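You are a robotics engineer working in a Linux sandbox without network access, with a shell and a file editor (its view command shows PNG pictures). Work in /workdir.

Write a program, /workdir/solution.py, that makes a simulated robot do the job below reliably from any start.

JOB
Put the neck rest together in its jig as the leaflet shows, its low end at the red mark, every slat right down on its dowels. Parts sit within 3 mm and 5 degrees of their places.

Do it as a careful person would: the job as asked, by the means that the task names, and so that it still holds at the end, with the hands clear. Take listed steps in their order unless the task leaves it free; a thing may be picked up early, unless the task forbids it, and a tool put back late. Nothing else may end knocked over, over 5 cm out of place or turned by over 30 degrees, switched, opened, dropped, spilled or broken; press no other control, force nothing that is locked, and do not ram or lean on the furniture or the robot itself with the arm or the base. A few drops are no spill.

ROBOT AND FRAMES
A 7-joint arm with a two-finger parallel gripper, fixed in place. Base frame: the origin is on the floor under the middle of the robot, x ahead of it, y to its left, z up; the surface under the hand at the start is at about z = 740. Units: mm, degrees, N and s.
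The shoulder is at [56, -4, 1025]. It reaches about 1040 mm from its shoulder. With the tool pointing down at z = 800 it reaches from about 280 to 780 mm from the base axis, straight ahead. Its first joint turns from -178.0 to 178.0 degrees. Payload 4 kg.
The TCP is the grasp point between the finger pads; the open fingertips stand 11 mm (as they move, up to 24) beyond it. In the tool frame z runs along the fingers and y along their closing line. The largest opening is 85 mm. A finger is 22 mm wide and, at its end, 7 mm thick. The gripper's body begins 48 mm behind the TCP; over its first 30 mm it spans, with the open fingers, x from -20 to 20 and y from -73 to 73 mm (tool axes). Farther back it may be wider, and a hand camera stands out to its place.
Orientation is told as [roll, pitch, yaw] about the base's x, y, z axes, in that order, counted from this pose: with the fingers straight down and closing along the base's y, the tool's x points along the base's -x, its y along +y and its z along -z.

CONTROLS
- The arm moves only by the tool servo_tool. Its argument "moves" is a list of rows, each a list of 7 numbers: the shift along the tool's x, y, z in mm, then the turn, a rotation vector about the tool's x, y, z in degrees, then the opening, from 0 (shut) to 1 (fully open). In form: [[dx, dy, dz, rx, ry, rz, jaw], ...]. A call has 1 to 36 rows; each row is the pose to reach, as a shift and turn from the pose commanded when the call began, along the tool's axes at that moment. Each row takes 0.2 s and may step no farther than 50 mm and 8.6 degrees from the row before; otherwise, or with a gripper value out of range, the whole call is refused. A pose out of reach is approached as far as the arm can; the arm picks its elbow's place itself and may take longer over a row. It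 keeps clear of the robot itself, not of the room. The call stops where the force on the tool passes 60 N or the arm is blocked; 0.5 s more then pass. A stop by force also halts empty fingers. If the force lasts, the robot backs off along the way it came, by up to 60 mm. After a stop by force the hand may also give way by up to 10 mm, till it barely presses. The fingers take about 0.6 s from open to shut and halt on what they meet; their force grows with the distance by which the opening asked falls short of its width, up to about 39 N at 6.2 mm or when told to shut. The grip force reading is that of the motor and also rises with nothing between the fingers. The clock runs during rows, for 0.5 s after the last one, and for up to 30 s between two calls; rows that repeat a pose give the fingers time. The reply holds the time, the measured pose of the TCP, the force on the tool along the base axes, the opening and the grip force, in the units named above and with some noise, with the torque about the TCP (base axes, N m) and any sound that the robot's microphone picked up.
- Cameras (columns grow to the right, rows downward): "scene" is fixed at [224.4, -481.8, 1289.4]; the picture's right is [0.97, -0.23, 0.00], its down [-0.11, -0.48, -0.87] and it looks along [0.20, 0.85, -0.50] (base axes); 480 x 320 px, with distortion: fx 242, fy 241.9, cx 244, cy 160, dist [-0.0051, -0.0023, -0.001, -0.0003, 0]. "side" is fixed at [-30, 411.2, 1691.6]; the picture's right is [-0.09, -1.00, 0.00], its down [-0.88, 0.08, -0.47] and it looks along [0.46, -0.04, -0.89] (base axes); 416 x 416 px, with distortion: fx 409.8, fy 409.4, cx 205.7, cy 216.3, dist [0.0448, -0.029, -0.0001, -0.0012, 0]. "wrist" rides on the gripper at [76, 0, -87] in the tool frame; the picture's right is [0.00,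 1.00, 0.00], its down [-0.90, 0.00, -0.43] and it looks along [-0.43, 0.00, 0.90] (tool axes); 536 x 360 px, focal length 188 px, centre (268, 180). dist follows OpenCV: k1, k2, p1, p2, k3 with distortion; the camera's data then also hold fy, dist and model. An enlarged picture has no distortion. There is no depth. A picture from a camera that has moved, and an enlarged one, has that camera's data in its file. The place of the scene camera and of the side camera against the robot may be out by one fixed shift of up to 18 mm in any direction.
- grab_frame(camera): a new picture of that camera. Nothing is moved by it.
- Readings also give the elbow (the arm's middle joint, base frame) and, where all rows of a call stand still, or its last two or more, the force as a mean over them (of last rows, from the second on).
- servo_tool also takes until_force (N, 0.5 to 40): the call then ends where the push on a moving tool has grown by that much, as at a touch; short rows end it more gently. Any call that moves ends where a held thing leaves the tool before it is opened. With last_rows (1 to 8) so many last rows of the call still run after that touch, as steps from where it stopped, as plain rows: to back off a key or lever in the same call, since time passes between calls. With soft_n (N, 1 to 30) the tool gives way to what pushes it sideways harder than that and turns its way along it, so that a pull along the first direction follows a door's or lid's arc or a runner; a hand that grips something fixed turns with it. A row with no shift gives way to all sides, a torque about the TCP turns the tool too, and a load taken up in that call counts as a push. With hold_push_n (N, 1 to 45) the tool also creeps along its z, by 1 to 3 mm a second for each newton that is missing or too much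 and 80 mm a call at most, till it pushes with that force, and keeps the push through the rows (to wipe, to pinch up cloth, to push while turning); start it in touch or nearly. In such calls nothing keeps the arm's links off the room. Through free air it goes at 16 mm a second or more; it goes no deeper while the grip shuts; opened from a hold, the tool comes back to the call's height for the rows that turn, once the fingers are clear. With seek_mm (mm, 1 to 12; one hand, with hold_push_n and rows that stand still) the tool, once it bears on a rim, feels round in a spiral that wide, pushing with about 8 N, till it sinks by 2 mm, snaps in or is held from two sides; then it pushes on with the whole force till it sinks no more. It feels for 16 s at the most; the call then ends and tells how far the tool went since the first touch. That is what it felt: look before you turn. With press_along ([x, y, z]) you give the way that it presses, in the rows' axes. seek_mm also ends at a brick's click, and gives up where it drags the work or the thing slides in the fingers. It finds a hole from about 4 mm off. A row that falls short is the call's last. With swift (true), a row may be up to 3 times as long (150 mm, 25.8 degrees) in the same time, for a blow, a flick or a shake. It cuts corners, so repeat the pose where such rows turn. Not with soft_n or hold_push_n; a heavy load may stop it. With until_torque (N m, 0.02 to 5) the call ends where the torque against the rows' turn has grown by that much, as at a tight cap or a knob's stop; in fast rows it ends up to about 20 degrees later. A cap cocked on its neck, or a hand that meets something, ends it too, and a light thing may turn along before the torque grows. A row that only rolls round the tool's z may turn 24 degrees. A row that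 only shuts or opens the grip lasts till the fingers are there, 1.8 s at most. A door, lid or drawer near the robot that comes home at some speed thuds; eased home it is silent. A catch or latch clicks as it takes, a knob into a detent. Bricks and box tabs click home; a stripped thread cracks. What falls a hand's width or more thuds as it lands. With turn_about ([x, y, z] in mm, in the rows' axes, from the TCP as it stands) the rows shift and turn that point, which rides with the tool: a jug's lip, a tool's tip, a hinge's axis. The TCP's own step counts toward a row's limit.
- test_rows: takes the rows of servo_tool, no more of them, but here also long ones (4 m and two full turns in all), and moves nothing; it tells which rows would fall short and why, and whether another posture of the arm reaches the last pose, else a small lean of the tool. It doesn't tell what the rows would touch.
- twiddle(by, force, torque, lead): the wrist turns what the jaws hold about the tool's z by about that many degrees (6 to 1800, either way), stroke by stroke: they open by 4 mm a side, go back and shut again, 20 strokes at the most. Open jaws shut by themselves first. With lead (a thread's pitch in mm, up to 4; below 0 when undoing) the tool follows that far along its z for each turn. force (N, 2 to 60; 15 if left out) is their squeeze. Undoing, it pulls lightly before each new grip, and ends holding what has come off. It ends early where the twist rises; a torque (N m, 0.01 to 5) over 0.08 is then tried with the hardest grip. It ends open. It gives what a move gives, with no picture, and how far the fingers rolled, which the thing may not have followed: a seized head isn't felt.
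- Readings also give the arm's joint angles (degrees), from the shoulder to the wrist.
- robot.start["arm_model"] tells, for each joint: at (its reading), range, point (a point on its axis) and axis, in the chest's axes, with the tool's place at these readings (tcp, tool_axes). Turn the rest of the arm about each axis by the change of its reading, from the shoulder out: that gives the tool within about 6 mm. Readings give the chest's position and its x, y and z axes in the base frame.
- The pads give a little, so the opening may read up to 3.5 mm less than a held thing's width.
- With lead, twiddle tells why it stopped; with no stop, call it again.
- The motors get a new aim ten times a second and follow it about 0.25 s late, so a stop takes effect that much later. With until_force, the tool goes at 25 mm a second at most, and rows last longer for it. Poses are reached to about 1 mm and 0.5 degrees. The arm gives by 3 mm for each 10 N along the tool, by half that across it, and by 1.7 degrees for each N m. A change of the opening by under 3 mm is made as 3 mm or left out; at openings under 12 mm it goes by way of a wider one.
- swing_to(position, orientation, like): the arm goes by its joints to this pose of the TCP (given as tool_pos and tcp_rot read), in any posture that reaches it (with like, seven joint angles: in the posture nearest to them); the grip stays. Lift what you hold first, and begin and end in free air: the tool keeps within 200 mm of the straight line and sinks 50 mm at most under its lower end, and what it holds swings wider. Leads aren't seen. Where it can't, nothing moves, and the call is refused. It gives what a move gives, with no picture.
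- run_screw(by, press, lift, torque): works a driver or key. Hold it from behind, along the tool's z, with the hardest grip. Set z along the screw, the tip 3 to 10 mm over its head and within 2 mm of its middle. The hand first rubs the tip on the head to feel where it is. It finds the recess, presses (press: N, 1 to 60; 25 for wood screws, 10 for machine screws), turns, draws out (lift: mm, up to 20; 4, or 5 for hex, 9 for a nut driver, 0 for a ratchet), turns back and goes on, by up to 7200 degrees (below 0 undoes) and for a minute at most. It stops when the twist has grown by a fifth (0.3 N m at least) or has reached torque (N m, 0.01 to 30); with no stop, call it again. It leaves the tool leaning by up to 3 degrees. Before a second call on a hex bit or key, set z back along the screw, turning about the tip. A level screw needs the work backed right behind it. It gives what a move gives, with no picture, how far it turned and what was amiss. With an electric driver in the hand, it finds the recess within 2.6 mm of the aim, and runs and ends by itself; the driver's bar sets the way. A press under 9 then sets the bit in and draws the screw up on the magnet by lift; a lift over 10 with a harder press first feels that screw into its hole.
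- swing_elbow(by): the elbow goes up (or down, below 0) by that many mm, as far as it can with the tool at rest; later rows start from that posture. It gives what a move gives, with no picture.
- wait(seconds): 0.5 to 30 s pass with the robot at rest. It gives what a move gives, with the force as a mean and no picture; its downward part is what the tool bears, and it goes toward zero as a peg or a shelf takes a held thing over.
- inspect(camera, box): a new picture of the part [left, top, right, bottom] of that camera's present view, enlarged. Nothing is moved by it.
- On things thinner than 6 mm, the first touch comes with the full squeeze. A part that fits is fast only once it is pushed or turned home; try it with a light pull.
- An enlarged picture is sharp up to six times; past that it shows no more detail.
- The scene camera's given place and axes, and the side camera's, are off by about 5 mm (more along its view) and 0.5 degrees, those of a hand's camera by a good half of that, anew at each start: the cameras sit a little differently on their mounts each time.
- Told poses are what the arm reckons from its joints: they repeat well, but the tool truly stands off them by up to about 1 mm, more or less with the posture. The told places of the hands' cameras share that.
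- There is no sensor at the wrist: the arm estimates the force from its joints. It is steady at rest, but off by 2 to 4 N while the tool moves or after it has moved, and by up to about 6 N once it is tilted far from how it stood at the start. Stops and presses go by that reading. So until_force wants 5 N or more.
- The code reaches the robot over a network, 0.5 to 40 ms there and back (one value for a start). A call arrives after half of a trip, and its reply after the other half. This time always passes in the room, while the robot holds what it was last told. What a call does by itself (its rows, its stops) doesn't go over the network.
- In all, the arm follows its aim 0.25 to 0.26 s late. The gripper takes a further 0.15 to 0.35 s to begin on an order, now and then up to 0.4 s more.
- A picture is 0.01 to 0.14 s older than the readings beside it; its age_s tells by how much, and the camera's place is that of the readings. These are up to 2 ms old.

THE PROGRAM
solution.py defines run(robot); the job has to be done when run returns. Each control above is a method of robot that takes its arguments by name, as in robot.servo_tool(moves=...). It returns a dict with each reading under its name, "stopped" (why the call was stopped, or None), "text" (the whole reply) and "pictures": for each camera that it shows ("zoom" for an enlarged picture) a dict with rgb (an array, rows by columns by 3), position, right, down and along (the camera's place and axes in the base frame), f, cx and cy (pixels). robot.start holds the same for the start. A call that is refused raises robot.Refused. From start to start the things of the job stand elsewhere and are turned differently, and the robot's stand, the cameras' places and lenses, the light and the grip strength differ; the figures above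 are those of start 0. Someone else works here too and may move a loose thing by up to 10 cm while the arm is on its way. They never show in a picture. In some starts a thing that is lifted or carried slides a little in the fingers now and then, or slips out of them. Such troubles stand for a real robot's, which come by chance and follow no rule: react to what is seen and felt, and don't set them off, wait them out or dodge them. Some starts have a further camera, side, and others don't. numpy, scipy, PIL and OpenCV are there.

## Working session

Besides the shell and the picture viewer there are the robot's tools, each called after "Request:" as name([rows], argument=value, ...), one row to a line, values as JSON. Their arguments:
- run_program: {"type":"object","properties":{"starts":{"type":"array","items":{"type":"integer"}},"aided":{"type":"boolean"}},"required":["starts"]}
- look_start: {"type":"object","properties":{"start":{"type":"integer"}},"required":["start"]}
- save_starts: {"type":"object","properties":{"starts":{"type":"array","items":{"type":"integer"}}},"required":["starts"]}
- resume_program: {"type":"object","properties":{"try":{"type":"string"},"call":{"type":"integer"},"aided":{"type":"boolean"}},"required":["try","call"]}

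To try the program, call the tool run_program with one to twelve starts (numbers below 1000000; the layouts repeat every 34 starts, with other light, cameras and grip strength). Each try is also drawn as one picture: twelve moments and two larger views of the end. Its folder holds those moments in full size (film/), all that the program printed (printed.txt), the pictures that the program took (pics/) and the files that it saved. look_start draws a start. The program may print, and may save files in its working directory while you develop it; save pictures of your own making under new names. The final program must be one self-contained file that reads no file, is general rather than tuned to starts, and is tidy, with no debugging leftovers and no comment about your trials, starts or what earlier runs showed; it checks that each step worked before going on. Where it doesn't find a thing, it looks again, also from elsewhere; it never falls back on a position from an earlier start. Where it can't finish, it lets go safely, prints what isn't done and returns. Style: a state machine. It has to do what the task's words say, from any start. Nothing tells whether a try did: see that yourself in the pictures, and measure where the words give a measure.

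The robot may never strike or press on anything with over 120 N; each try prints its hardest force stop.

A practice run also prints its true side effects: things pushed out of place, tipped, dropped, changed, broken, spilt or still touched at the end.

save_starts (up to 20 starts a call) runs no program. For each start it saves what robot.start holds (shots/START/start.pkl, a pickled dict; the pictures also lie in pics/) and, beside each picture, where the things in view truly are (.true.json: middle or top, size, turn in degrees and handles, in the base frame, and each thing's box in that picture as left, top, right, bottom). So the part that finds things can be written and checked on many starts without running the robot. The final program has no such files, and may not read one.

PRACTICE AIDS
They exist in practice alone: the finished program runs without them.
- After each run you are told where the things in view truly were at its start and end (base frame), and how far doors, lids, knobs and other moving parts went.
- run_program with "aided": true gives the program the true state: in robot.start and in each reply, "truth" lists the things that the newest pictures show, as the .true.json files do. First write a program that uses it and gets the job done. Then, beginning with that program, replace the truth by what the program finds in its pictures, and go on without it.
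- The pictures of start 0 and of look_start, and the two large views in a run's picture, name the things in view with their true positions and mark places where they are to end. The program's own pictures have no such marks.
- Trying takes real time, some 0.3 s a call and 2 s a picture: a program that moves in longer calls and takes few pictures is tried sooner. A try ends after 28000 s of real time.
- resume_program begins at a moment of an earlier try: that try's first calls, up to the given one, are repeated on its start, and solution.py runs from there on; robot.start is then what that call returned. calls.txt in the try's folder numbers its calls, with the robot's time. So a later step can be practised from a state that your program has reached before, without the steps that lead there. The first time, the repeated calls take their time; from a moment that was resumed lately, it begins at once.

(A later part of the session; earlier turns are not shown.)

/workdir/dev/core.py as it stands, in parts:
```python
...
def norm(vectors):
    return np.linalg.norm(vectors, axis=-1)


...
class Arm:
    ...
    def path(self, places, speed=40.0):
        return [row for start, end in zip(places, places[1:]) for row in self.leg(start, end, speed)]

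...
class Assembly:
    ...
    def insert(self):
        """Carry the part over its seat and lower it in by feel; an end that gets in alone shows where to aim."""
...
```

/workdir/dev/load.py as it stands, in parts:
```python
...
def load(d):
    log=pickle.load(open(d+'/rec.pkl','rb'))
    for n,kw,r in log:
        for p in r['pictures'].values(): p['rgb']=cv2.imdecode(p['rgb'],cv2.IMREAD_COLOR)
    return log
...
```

```bash
cd /workdir; grep -n -E "TROUBLE|== step|astray|put down|restored|FORCED|straightened|fell short" runs/035_start25/debug.txt | cut -c1-175 | sed -n '28,80p'
```

```text
197:[202] TROUBLE insert forced drop time: 578.1 | tool_pos: [498.4, 58.1, 856.2] | tcp_rot: [-0.1, 10.2, 179.8] | contact_force: [0.4, 0.8, -1.0] | mean force: [0.4, 0.88, -1
200:[210] astray cheek [478.51  68.05 790.88] 0.3 90.37 0.36 [0.35 0.35 0.35 0.31 0.26 0.17]
204:[210] == step 3 cheek [478.51  68.05 790.88] roll 90.37 hand [-7.58 18.36 80.9 ] [ 0.14 -0.93 -0.35] 18.0 16.17 False 90 0
213:[218] put down at [-27.  40.  28.] 0.0 0.0
223:[233] astray cheek [436.52 -45.22 790.05] -19.18 -90.49 0.39 [0.39 0.39 0.39 0.39 0.39 0.39]
227:[233] == step 3 cheek [436.52 -45.22 790.05] roll -90.49 hand [ -7.58 -18.36  80.9 ] [ 0.14  0.93 -0.35] 18.0 16.47 False -90 0
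236:[241] put down at [-27.  40.  28.] 0.0 0.0
249:[256] astray cheek [451.09  28.16 804.44] 23.3 -119.21 0.37 [0.37 0.37 0.37 0.37 0.34 0.29]
253:[256] == step 3 cheek [451.09  28.16 804.44] roll -119.21 hand [ 29.51 -18.36  95.88] [ 0.14  0.93 -0.35] 18.0 17.12 False -90 0
258:[262] TROUBLE take a finger came down on something time: 802.0 | tool_pos: [441.2, 126.1, 781.7] | tcp_rot: [22.3, 45.4, 149.3] | contact_force: [-3.4, -1.2, -2.4] | momen
262:[269] astray cheek [452.32  29.22 804.55] 22.71 -119.36 0.36 [0.36 0.36 0.36 0.36 0.17 0.13]
266:[269] == step 3 cheek [452.32  29.22 804.55] roll -119.36 hand [ 28.63 -18.26  98.07] [ 0.19  0.87 -0.46] 18.0 18.66 False -90 0
277:[282] put down at [-27.   0.  28.] 0.0 0.0
286:[295] astray cheek [438.46  27.84 790.63] 9.78 91.84 0.35 [0.36 0.36 0.35 0.35 0.18 0.16]
291:[295] == step 3 cheek [438.46  27.84 790.63] roll 91.84 hand [-7.58 18.36 80.9 ] [ 0.14 -0.93 -0.35] 18.0 16.43 False 90 0
300:[303] put down at [-27.  40.  28.] 0.0 0.0
311:[318] astray cheek [449.95  -7.84 780.44] -1.08 -0.18 0.38 [0.38 0.38 0.13 0.11 0.1  0.09]
315:[318] == step 3 cheek [449.95  -7.84 780.44] roll -0.18 hand [20.84  0.   58.54] [ 0.17 -0.   -0.98] 30.0 1.79 True 0 0
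331:[337] == step 4 pale [ 514.18 -236.49  739.4 ] roll -0.0 hand [ 4.08 -0.   27.05] [-0.17  0.   -0.98] 39.0 3.64 True 0 0
341:[348] FORCED DROP 26 26 36.8 [371.35 -51.96 817.67]
342:[348] TROUBLE insert forced drop time: 1068.4 | tool_pos: [369.8, -54.8, 844.3] | tcp_rot: [4.0, 10.1, -89.5] | contact_force: [-0.1, 0.3, 1.5] | mean force: [-0.04, 0.24,
345:[356] astray pale [412.24 -56.56 807.76] -90.7 -77.32 0.31 [0.3  0.13 0.13 0.13 0.13 0.12]
349:[356] == step 4 pale [412.24 -56.56 807.76] roll -77.32 hand [ -7.45 -26.84   7.5 ] [ 0.31  0.95 -0.  ] 25.0 16.69 False -90 -50
361:[366] put down at [  15.   -185.75   -0.89] 0.0 -50.0
378:[381] astray pale [ 491.83 -238.21  739.4 ] 179.74 -0.0 0.52 [0.52 0.52 0.51 0.51 0.51 0.51]
382:[381] == step 4 pale [ 491.83 -238.21  739.4 ] roll 0.0 hand [-7.26  0.   27.75] [ 0.31 -0.   -0.95] 39.0 3.7 True 0 0
401:[402] == step 5 dark [ 484.2  -427.14  739.4 ] roll -0.0 hand [-7.26  0.   27.75] [ 0.31 -0.   -0.95] 39.0 2.18 True 0 0
412:[414] FORCED DROP 11 11 36.8 [ 475.78 -265.3   822.73]
413:[414] TROUBLE insert forced drop time: 1253.9 | tool_pos: [468.9, -262.5, 850.4] | tcp_rot: [-4.2, 17.0, 138.7] | contact_force: [-2.2, -1.3, -2.5] | mean force: [-2.18, -
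418:[422] astray dark [ 475.91 -306.91  755.29] -22.81 5.85 0.4 [0.44 0.43 0.42 0.42 0.42 0.41]
422:[422] == step 5 dark [ 475.91 -306.91  755.29] roll 5.85 hand [-7.26  0.   31.25] [ 0.31 -0.   -0.95] 39.0 3.47 True 0 0
442:[445] == step 6 pale [ 473.15 -300.31  739.4 ] roll -0.0 hand [ 7.26 -0.   27.75] [-0.31  0.   -0.95] 39.0 2.91 True 0 0
461:[465] == step 7 pale [ 491.26 -354.72  739.4 ] roll -0.0 hand [-7.26  0.   27.75] [ 0.31 -0.   -0.95] 39.0 2.21 True 0 0
480:[489] == step 8 pale [ 481.17 -522.15  739.4 ] roll -0.0 hand [-7.26  0.   27.75] [ 0.31 -0.   -0.95] 39.0 2.68 True 0 0
499:[516] == step 9 dark [504.32 289.99 739.4 ] roll -0.0 hand [-7.26  0.   27.75] [ 0.31 -0.   -0.95] 39.0 2.38 True 0 0
509:[530] FORCED DROP 10 10 36.8 [459.1  208.74 815.48]
510:[530] TROUBLE insert forced drop time: 1463.8 | tool_pos: [451.6, 209.4, 844.0] | tcp_rot: [-1.6, 17.9, 165.4] | contact_force: [0.0, 2.0, -1.1] | mean force: [-0.04, 2.0,
515:[537] astray dark [0.17 0.16 0.15 0.14 0.14 0.13]
519:[537] astray pale [456.57 -47.92 829.39] 90.04 77.56 0.22 [0.18 0.14 0.12 0.11 0.1  0.1 ]
524:[537] == step 9 dark [441.92 224.32 739.4 ] roll 0.0 hand [ 7.26 -0.   27.75] [-0.31  0.   -0.95] 39.0 4.31 True 0 0
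545:[567] TROUBLE press the part is not right down in its place time: 1575.9 | tool_pos: [534.0, -48.0, 902.2] | tcp_rot: [-12.2, 15.5, 86.7] | contact_force: [-1.6, -2.4, -5.
555:[576] astray dark [547.25 -48.9  856.04] 87.96 -12.74 0.38 [0.41 0.41 0.4  0.39 0.37 0.37]
559:[576] astray pale [459.91 -49.36 790.92] -89.97 54.68 0.51 [0.26 0.25 0.2  0.18 0.16 0.14]
563:[576] == step 9 dark [547.25 -48.9  856.04] roll -12.74 hand [ 7.26 -0.   31.25] [-0.31  0.   -0.95] 39.0 4.53 True 0 0
578:[598] TROUBLE insert a move fell short time: 1658.8 | tool_pos: [537.7, -40.4, 873.8] | tcp_rot: [-10.6, 16.6, 85.7] | contact_force: [1.3, -1.2, -1.1] | mean force: [1.49
584:[606] astray dark [544.52 -46.43 857.59] 86.21 -20.52 0.4 [0.44 0.44 0.41 0.4  0.4  0.3 ]
588:[606] == step 9 dark [544.52 -46.43 857.59] roll -20.52 hand [-7.26  0.   31.25] [ 0.31 -0.   -0.95] 39.0 5.05 True 0 0
620:[660] TROUBLE press the part is not right down in its place time: 1799.6 | tool_pos: [536.2, -50.0, 917.7] | tcp_rot: [-12.3, -6.9, 89.9] | contact_force: [-0.4, -0.8, -0.
628:[668] astray dark [548.52 -48.7  858.12] 87.9 -9.11 0.39 [0.42 0.42 0.42 0.42 0.42 0.41]
632:[668] == step 9 dark [548.52 -48.7  858.12] roll -9.11 hand [-4.74 -0.   27.75] [-0.31  0.   -0.95] 39.0 4.71 True 0 0
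666:[721] TROUBLE insert the part does not go into its place time: 1923.3 | tool_pos: [541.5, -61.7, 893.5] | tcp_rot: [-12.1, -18.8, 93.6] | contact_force: [-2.0, 0.5, -2.7] 
667:[721] put down at [  15. -270.  -12.] 180.0 0.0
674:[734] astray dark [ 450.37 -318.66  739.4 ] 177.97 -0.0 0.48 [0.5  0.5  0.5  0.5  0.49 0.49]
```

View /workdir/runs/035_start25/film.png

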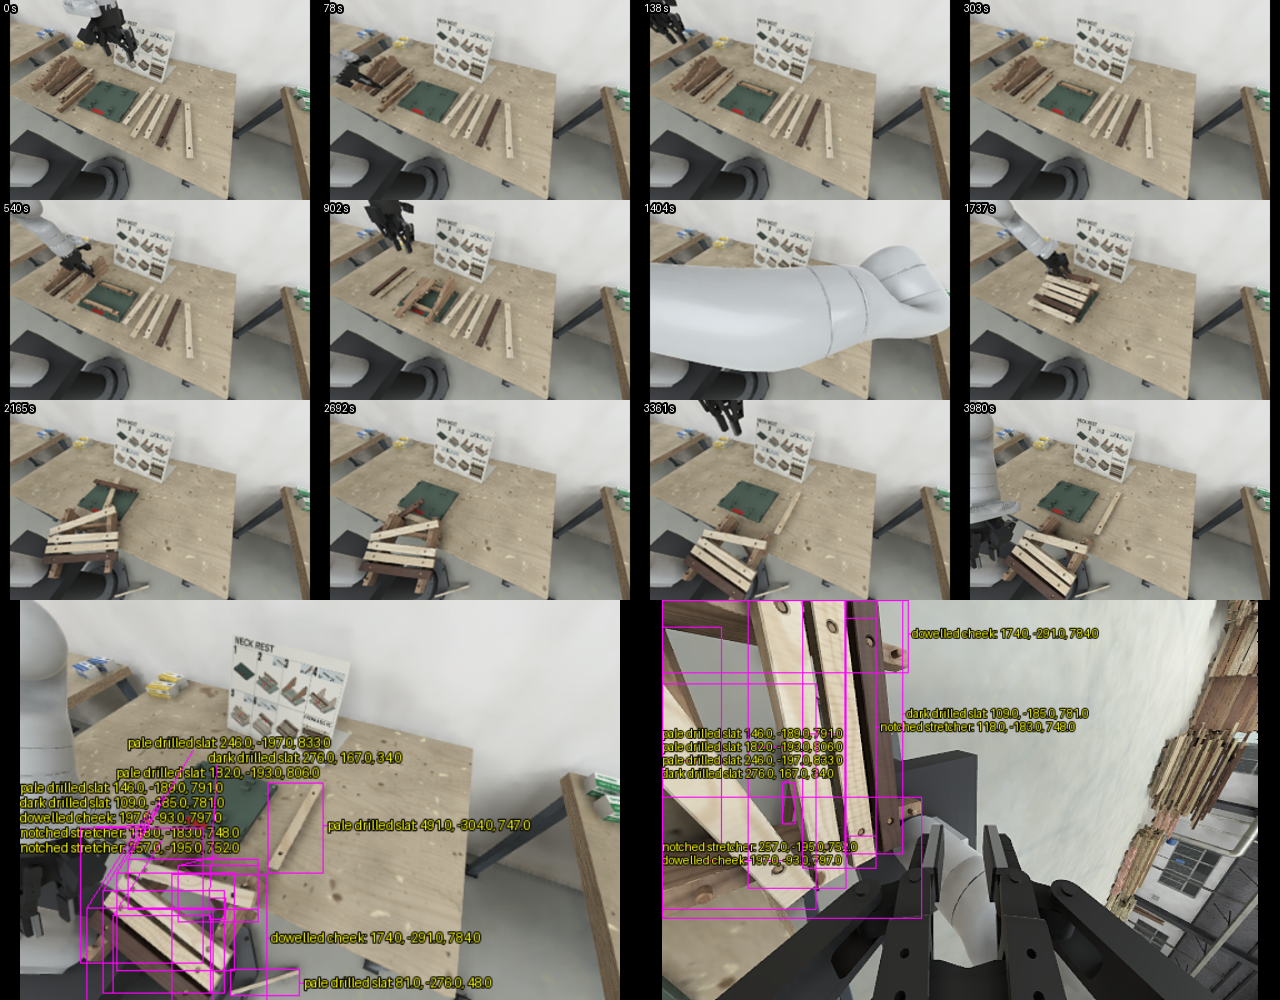

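```bash
cd /workdir && sed -n '509,560p' runs/035_start25/debug.txt | grep -v -E "   flat|\] down|elbow|HELD|slide" | cut -c1-210; echo ...; grep -n -E "TROUBLE|== step|astray|put down|restored|FORCED|straightened|fell short" runs/035_start25/debug.txt | cut -c1-200 | sed -n '81,96p'
```

```text
[530] FORCED DROP 10 10 36.8 [459.1  208.74 815.48]
[537] in place pale [-0.88  0.02 -0.    0.    0.   -0.18] 0.13
[537] in place pale [-1.31  0.73 -0.   -0.    0.    0.46] 0.13
[537] in place pale [-0.9  -0.05  0.    0.    0.   -0.07] 0.16
[537]    confirm 0.53 0.64 0.16
[537] astray dark [0.17 0.16 0.15 0.14 0.14 0.13]
[537]    confirm 0.19 0.17 0.0
[537] rediscover dark [(array([441.92, 224.32, 746.9 ]), 0, 0.13)]
[537]    confirm 0.44 0.5 1.0
[537] astray pale [456.57 -47.92 829.39] 90.04 77.56 0.22 [0.18 0.14 0.12 0.11 0.1  0.1 ]
[537]    confirm 0.48 0.43 0.0
[537] rediscover pale [(array([463.89, -47.86, 831.  ]), 78, 0.22)]
[537] survey [('dark', [-35.0, 274.0, -12.0]), ('pale', [-19.0, 2.0, 78.0])] []
[537] == step 9 dark [441.92 224.32 739.4 ] roll 0.0 hand [ 7.26 -0.   27.75] [-0.31  0.   -0.95] 39.0 4.31 True 0 0
[537] route 7.0 0.0 18 21
[539] approach [-14.68  -0.64   0.     0.    -0.     0.3 ] 0.42 [62.7, 18.2, 24.1, 122.9, 10.2, 27.2, -50.9]
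[541] approach [ 1.12  1.01  0.   -0.    0.    0.9 ] 0.17 [50.6, 35.1, 17.9, 121.0, 4.7, 11.0, -43.2]
[544] shut 28.8 31.9 [-0.09 -0.29 -0.71  0.01 -0.3  -0.03]
[545] taken [-1.56  2.23  0.   -0.    0.    1.01] 0.18
[545]    truth dark drilled slat in part [ 7.66 -2.93 15.84] in tool [ -2.54  -2.79 -17.43] 0.0 0
[548] in hand [-0.01 -0.3   1.42] 0.19 [ 4.86 -0.96  5.1  -0.04  3.89  0.11] 0.65 28.8
[548]    truth dark drilled slat in part [ 1.64 -1.49 11.38] in tool [  1.09  -1.43 -11.45] -91.0 12
[553] insert True [-0.47 -0.54 12.74  0.23  0.22  0.08] [-0.2, -2.0, 0.7] [32.3, 34.1, 42.5, 106.8, -15.1, 35.3, -78.7]
[554] ends [-2.58 -0.35 -2.  ] [-0.44 -0.74 27.17] 8.17 0.61
[555] jiggled [-4.77  3.5   7.53 -0.21  9.7   0.77] [-0.2, 0.9, 0.1] stopped in row 6: it sank and bears again, or is held from two sides; the commanded pose is now the measured one
[556] ends [ -7.61   4.78 -14.42] [-2.71  2.21 29.46] 2.98 0.6
[558] jiggled [-1.14  1.98  5.66 -0.17 12.61  1.04] [0.4, 0.4, -3.4] None
[559] ends [ -6.14   3.7  -23.69] [ 2.72  0.24 35.05] 4.47 0.59
[564] pressed 7.76
[566] pressed again 9.14
[576] in place pale [-0.27 -0.52  0.21 -0.    0.13  0.31] 0.33
[576] in place pale [-0.49  0.26 -1.24  0.01 -0.27 -0.06] 0.08
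[576] in place pale [-1.59  0.1  -0.72 -0.02  0.66  0.15] 0.06
[576] in place pale [ 0.83 -0.5   2.41 -0.03  0.86  0.19] 0.08
[576] in place pale [-0.45  0.39 -1.83 -0.01  0.23  0.05] 0.19
[576] in place pale [-0.78  0.31  0.09  0.   -0.08  0.29] 0.44
[576] in place dark [ 0.69 -0.56  0.1   0.    0.02  0.13] 0.43
[576]    confirm 0.6 0.63 1.0
[576] astray dark [547.25 -48.9  856.04] 87.96 -12.74 0.38 [0.41 0.41 0.4  0.39 0.37 0.37]
[576]    confirm 0.39 0.43 1.0
[576] rediscover dark [(array([545.63, -47.8 , 863.28]), -13, 0.38)]
[576]    confirm 0.86 0.6 1.0
[576] astray pale [459.91 -49.36 790.92] -89.97 54.68 0.51 [0.26 0.25 0.2  0.18 0.16 0.14]
[576]    confirm 0.77 0.28 0.0
...
679:[734] == step 9 dark [ 450.37 -318.66  739.4 ] roll -0.0 hand [ 7.26 -0.   27.75] [-0.31  0.   -0.95] 39.0 2.68 True 0 0
694:[754] TROUBLE press the part is not right down in its place time: 2002.1 | tool_pos: [542.3, -42.5, 880.3] | tcp_rot: [-12.8, 16.0, 86.2] | contact_force: [0.1, -0.5, -2.1] | mean force: [-0.09, -
716:[762] astray dark [0.31 0.3  0.27 0.25 0.24 0.24]
720:[762] astray pale [508.33 -53.4  756.75] 20.92 2.26 0.43 [0.44 0.44 0.44 0.44 0.44 0.44]
724:[762] astray pale [0.09 0.07 0.06 0.06 0.06 0.06]
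728:[762] astray pale [0.06 0.06 0.06 0.06 0.06 0.05]
732:[762] astray dark [0.33 0.29 0.29 0.29 0.28 0.24]
736:[762] astray pale [0.31 0.06 0.06 0.06 0.06 0.06]
760:[766] astray dark [0. 0. 0. 0. 0. 0.]
763:[766] astray pale [0.05 0.04 0.04 0.04 0.03 0.03]
767:[770] astray dark [0.23 0.14 0.13 0.11 0.11 0.11]
770:[770] astray pale [0. 0. 0. 0. 0. 0.]
774:[775] astray dark [0. 0. 0. 0. 0. 0.]
777:[775] astray pale [0.05 0.05 0.04 0.03 0.03 0.  ]
781:[779] astray dark [0. 0. 0. 0. 0. 0.]
784:[779] astray pale [0.03 0.03 0.03 0.02 0.02 0.02]
```

```bash
cd /workdir && python3 - <<'E'
import sys; sys.path.insert(0,'dev')
import pickle,numpy as np
log=pickle.load(open('runs/035_start25/rec.pkl','rb'))
last=None
for i,(n,kw,r) in enumerate(log):
    if 'truth' in r and r['truth'] and i>520 and i<860:
        T=[(t['name'][:5],[int(v) for v in t['centre']],int(t['yaw']),t['tilt']) for t in r['truth'] if 'leaf' not in t['name'] and 'centre' in t]
        new=[t for t in T if last is None or not any(t[0]==u[0] and np.linalg.norm(np.array(t[1])-u[1])<2.5 for u in last)]
        if new: print(i+1,new)
        last=(last or [])+new
E
```

```text
522 [('notch', [545, -50, 766], -90, 0), ('notch', [405, -50, 766], -90, 0), ('dowel', [475, 51, 805], -90, 0), ('dowel', [475, -149, 805], -90, 0), ('pale ', [358, -50, 793], 90, 5), ('dark ', [397, -49, 798], -90, 10), ('pale ', [435, -49, 807], -90, 16), ('pale ', [472, -49, 820], -90, 22), ('pale ', [508, 224, 747], -3, 0), ('dark ', [503, 290, 747], 0, 0), ('pale ', [509, -50, 835], -90, 22), ('cheek', [855, 530, 760], -81, 0)]
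528 [('dark ', [504, 291, 763], 0, 0)]
529 [('pale ', [508, 228, 747], -2, 0), ('dark ', [449, 226, 762], -1, 0)]
546 [('pale ', [509, 224, 763], 0, 0), ('dark ', [449, 224, 778], 0, 0)]
547 [('pale ', [546, -102, 877], -91, 12), ('dark ', [543, -42, 892], -91, 12)]
549 [('pale ', [547, -106, 862], -91, 12), ('dark ', [545, -47, 878], -91, 12)]
553 [('pale ', [548, -107, 858], -92, 12), ('dark ', [547, -47, 869], -92, 12)]
555 [('pale ', [546, -110, 856], -92, 14), ('dark ', [544, -50, 864], -92, 14)]
557 [('pale ', [551, -106, 855], -92, 15), ('dark ', [549, -45, 864], -90, 14), ('pale ', [510, -47, 835], -90, 22)]
558 [('dark ', [546, -44, 865], -92, 15)]
560 [('pale ', [548, -106, 852], -93, 18)]
562 [('pale ', [545, -106, 852], -91, 19)]
563 [('pale ', [544, -106, 855], -89, 15), ('dark ', [546, -46, 862], -91, 15)]
566 [('dark ', [544, -47, 864], -92, 15)]
567 [('dowel', [471, 51, 814], -90, 5), ('dark ', [396, -50, 801], -89, 11), ('pale ', [434, -49, 811], -89, 17), ('pale ', [470, -49, 825], -88, 24), ('pale ', [549, -107, 845], -93, 24), ('dark ', [539, -47, 879], -91, 14), ('pale ', [506, -49, 842], -88, 26)]
568 [('pale ', [544, -102, 851], -88, 15)]
585 [('dark ', [547, -48, 865], -92, 13)]
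587 [('dowel', [474, 49, 810], -90, 2), ('pale ', [435, -51, 809], -89, 17), ('pale ', [472, -51, 823], -89, 23), ('pale ', [544, -104, 843], -89, 26), ('dark ', [544, -49, 874], -91, 13), ('pale ', [508, -51, 839], -89, 23)]
588 [('dowel', [473, 49, 823], -90, 4), ('pale ', [358, -51, 799], 91, 9), ('dark ', [397, -51, 806], -89, 14), ('pale ', [434, -51, 816], -89, 19), ('pale ', [471, -51, 830], -89, 26), ('pale ', [541, -103, 841], -89, 33), ('dark ', [541, -50, 890], -91, 13), ('pale ', [507, -51, 846], -89, 25)]
589 [('dowel', [486, 50, 819], -90, 0), ('pale ', [364, -50, 801], 87, 6), ('dark ', [403, -50, 806], -93, 11), ('pale ', [441, -50, 814], -93, 16), ('pale ', [478, -50, 827], -93, 22), ('pale ', [547, -98, 843], -90, 23), ('dark ', [550, -48, 879], -95, 12), ('pale ', [515, -50, 842], -93, 22)]
591 [('pale ', [546, -97, 846], -89, 19), ('dark ', [550, -49, 873], -94, 13)]
595 [('dowel', [483, 50, 819], -90, 0)]
597 [('dowel', [480, 50, 819], -90, 0), ('pale ', [361, -50, 801], 88, 6), ('dark ', [400, -50, 806], -92, 11), ('pale ', [438, -50, 815], -92, 16), ('pale ', [475, -50, 827], -92, 22), ('dark ', [547, -49, 872], -94, 14), ('pale ', [512, -49, 842], -92, 22)]
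598 [('pale ', [540, -98, 841], -87, 29), ('dark ', [539, -48, 872], -92, 19)]
599 [('pale ', [542, -94, 843], -88, 23), ('dark ', [542, -45, 865], -94, 17)]
615 [('pale ', [545, -93, 840], -86, 23)]
616 [('dark ', [537, -47, 893], -91, 18)]
617 [('dark ', [503, -45, 894], 177, 6)]
618 [('pale ', [538, -100, 848], -94, 47)]
620 [('pale ', [533, -100, 854], -90, 36)]
622 [('pale ', [534, -99, 851], -92, 27)]
627 [('dark ', [543, -50, 878], 89, 12)]
628 [('dark ', [540, -50, 885], 90, 12)]
630 [('dark ', [541, -50, 876], 89, 12)]
631 [('dark ', [542, -49, 869], 88, 12)]
635 [('dark ', [546, -51, 877], 89, 11)]
643 [('pale ', [537, -97, 848], -95, 35), ('dark ', [543, -45, 862], 86, 14)]
644 [('dark ', [540, -46, 862], 85, 14)]
646 [('notch', [405, -50, 770], -90, 2), ('dowel', [472, 50, 819], -90, 4), ('pale ', [546, -103, 831], -106, 45), ('dark ', [541, -47, 886], 88, 15)]
648 [('dowel', [474, 51, 816], -90, 2), ('pale ', [546, -100, 832], -105, 45)]
649 [('dowel', [474, 51, 813], -90, 2), ('pale ', [358, -50, 796], 90, 7)]
651 [('pale ', [544, -95, 838], -100, 46)]
679 [('pale ', [547, -98, 828], -106, 45)]
680 [('pale ', [434, -51, 813], -89, 17), ('pale ', [470, -51, 827], -89, 24)]
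683 [('pale ', [554, -95, 827], -112, 47)]
685 [('pale ', [555, -94, 830], -113, 50)]
687 [('pale ', [552, -92, 831], -109, 46)]
689 [('pale ', [553, -94, 823], -111, 48), ('dark ', [556, -48, 858], 94, 11)]
691 [('dark ', [555, -48, 864], 94, 10)]
692 [('pale ', [557, -95, 824], -117, 51), ('dark ', [545, -48, 886], 89, 12)]
694 [('pale ', [562, -96, 830], -122, 59)]
696 [('pale ', [560, -93, 830], -117, 56)]
698 [('pale ', [554, -92, 821], -111, 48)]
700 [('dark ', [555, -51, 873], 94, 10)]
701 [('dark ', [543, -53, 888], 90, 11)]
703 [('pale ', [563, -94, 832], -121, 61), ('dark ', [543, -52, 875], 88, 13)]
711 [('dark ', [558, -51, 869], 95, 10)]
712 [('pale ', [562, -92, 826], -119, 56)]
714 [('pale ', [567, -93, 831], -124, 63)]
715 [('pale ', [567, -93, 828], -124, 62)]
717 [('pale ', [557, -86, 819], -112, 48)]
719 [('dark ', [556, -46, 868], 93, 14)]
720 [('notch', [545, -50, 771], -90, 2)]
722 [('notch', [313, -115, 766], -51, 5), ('notch', [204, -203, 754], -51, 4), ('dowel', [192, -79, 809], -48, 5), ('dowel', [316, -239, 803], -51, 8), ('pale ', [80, -273, 48], -53, 84), ('dark ', [196, -209, 794], -52, 16), ('pale ', [224, -185, 806], -52, 20), ('pale ', [251, -162, 822], -53, 25), ('pale ', [514, -67, 764], -149, 4), ('dark ', [455, -318, 797], 178, 21), ('pale ', [278, -139, 840], -53, 26)]
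724 [('dark ', [452, -318, 770], 178, 9)]
725 [('dark ', [450, -318, 747], 178, 0)]
726 [('dowel', [194, -79, 807], -49, 4)]
727 [('pale ', [280, -138, 838], -54, 26)]
728 [('notch', [313, -116, 763], -51, 6)]
743 [('dark ', [449, -319, 764], 178, 0)]
744 [('notch', [304, -91, 759], -61, 5), ('notch', [182, -158, 751], -62, 4), ('dowel', [196, -37, 796], -61, 0), ('dowel', [289, -213, 801], -61, 3), ('dark ', [174, -162, 791], -62, 12), ('pale ', [208, -144, 800], -62, 16), ('pale ', [240, -126, 814], -62, 22), ('pale ', [508, -54, 764], -160, 4), ('pale ', [295, -92, 839], -46, 18)]
747 [('notch', [305, -92, 756], -61, 4), ('dark ', [544, -49, 871], 91, 15)]
748 [('dark ', [546, -49, 859], 91, 15)]
750 [('dark ', [555, -43, 776], 96, 4)]
754 [('dowel', [289, -215, 799], -61, 4), ('pale ', [296, -95, 839], -47, 20)]
756 [('pale ', [241, -129, 814], -63, 22)]
759 [('dowel', [198, -39, 798], -61, 4), ('pale ', [209, -147, 800], -63, 17)]
761 [('dowel', [289, -217, 797], -61, 6), ('dark ', [176, -165, 789], -63, 12)]
763 [('pale ', [297, -98, 840], -48, 19)]
794 [('pale ', [242, -132, 814], -64, 24)]
805 [('pale ', [508, -54, 780], -159, 4), ('dark ', [554, -43, 792], 96, 4)]
806 [('notch', [281, -134, 754], -76, 0), ('notch', [144, -167, 749], -76, 7), ('dowel', [191, -56, 798], -76, 4), ('dowel', [233, -251, 797], -76, 6), ('dark ', [137, -171, 789], -78, 12), ('pale ', [173, -163, 799], -78, 18), ('pale ', [209, -155, 813], -78, 24), ('pale ', [357, -52, 822], -91, 6), ('dark ', [364, -1, 833], 156, 5), ('pale ', [271, -137, 839], -63, 19)]
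808 [('pale ', [358, -49, 822], -90, 5), ('dark ', [363, 2, 833], 157, 5)]
810 [('pale ', [358, -49, 809], -90, 5), ('dark ', [364, 2, 820], 156, 5)]
812 [('pale ', [343, -50, 747], -87, 0), ('dark ', [318, 6, 761], 149, 15)]
822 [('dowel', [234, -251, 794], -76, 5)]
826 [('notch', [145, -167, 752], -76, 3), ('dowel', [190, -55, 795], -76, 3), ('dowel', [234, -250, 791], -76, 4), ('dark ', [137, -171, 786], -77, 11), ('pale ', [174, -162, 795], -77, 19), ('pale ', [209, -154, 808], -77, 25), ('pale ', [271, -136, 834], -62, 20)]
844 [('pale ', [272, -133, 833], -60, 20)]
848 [('dowel', [236, -249, 793], -76, 1)]
858 [('notch', [275, -132, 754], -73, 0), ('notch', [141, -174, 753], -73, 1), ('dowel', [178, -57, 793], -72, 0), ('dark ', [134, -176, 785], -73, 10), ('pale ', [170, -165, 795], -73, 16), ('pale ', [205, -154, 808], -73, 22), ('pale ', [266, -130, 832], -57, 22)]
```

```bash
cd /workdir; ls; wc -l src/*; cat mkfinal.sh mk.sh; cat src/a_head.py
```

```text
cases
dev
final_031.py
mk.sh
mkfinal.sh
mont.py
pics
runs
shots
solution.py
src
src_bak_016
src_bak_024
src_bak_027
src_bak_034
start0
view
   15 src/a_head.py
  326 src/b_geom.py
  186 src/c_view.py
  258 src/d_find.py
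  219 src/e_arm.py
  281 src/f_plan.py
  474 src/g_job.py
 1759 total
#!/bin/bash
cd /workdir
python3 - <<'P'
import glob,re
t='\n\n\n'.join(open(f).read().strip('\n') for f in sorted(glob.glob('src/[a-z]_*.py')))+'\n'
lines=[l for l in t.split('\n') if not re.search(r'\bdebug(_held)?\(',l)]
t='\n'.join(lines)
open('solution.py','w').write(t)
compile(t,'solution.py','exec')
print(len(lines),'lines; longest',max(map(len,lines)))
for i,l in enumerate(lines):
    if len(l)>120: print(i+1,len(l))
P
python3 -m pyflakes solution.py 2>&1 | head
#!/bin/bash
cd /workdir
python3 - "$@" <<'P'
import glob,sys
t='\n\n\n'.join(open(f).read().strip('\n') for f in sorted(glob.glob('src/[a-z]_*.py')))+'\n'
open('dev/core.py','w').write(t+open('dev/debug.py').read())
open('solution.py','w').write(t+open('dev/debug.py').read()+''.join(open(f).read() for f in sys.argv[1:])+open('dev/footer.py').read())
P
"""Assemble the neck rest in its jig: two stretchers, two cheeks, seven slats.

Everything is found with the hand's camera, whose mounting is first calibrated on the jig.
Poses are 4 x 4 matrices in the base frame (mm). A part's frame has x along its length
(a cheek's points to its high end), z up, and its origin in the middle of its underside.
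"""
from contextlib import suppress
from dataclasses import dataclass, replace
from functools import cache
from itertools import product

import cv2
import numpy as np
from scipy.spatial.transform import Rotation
```

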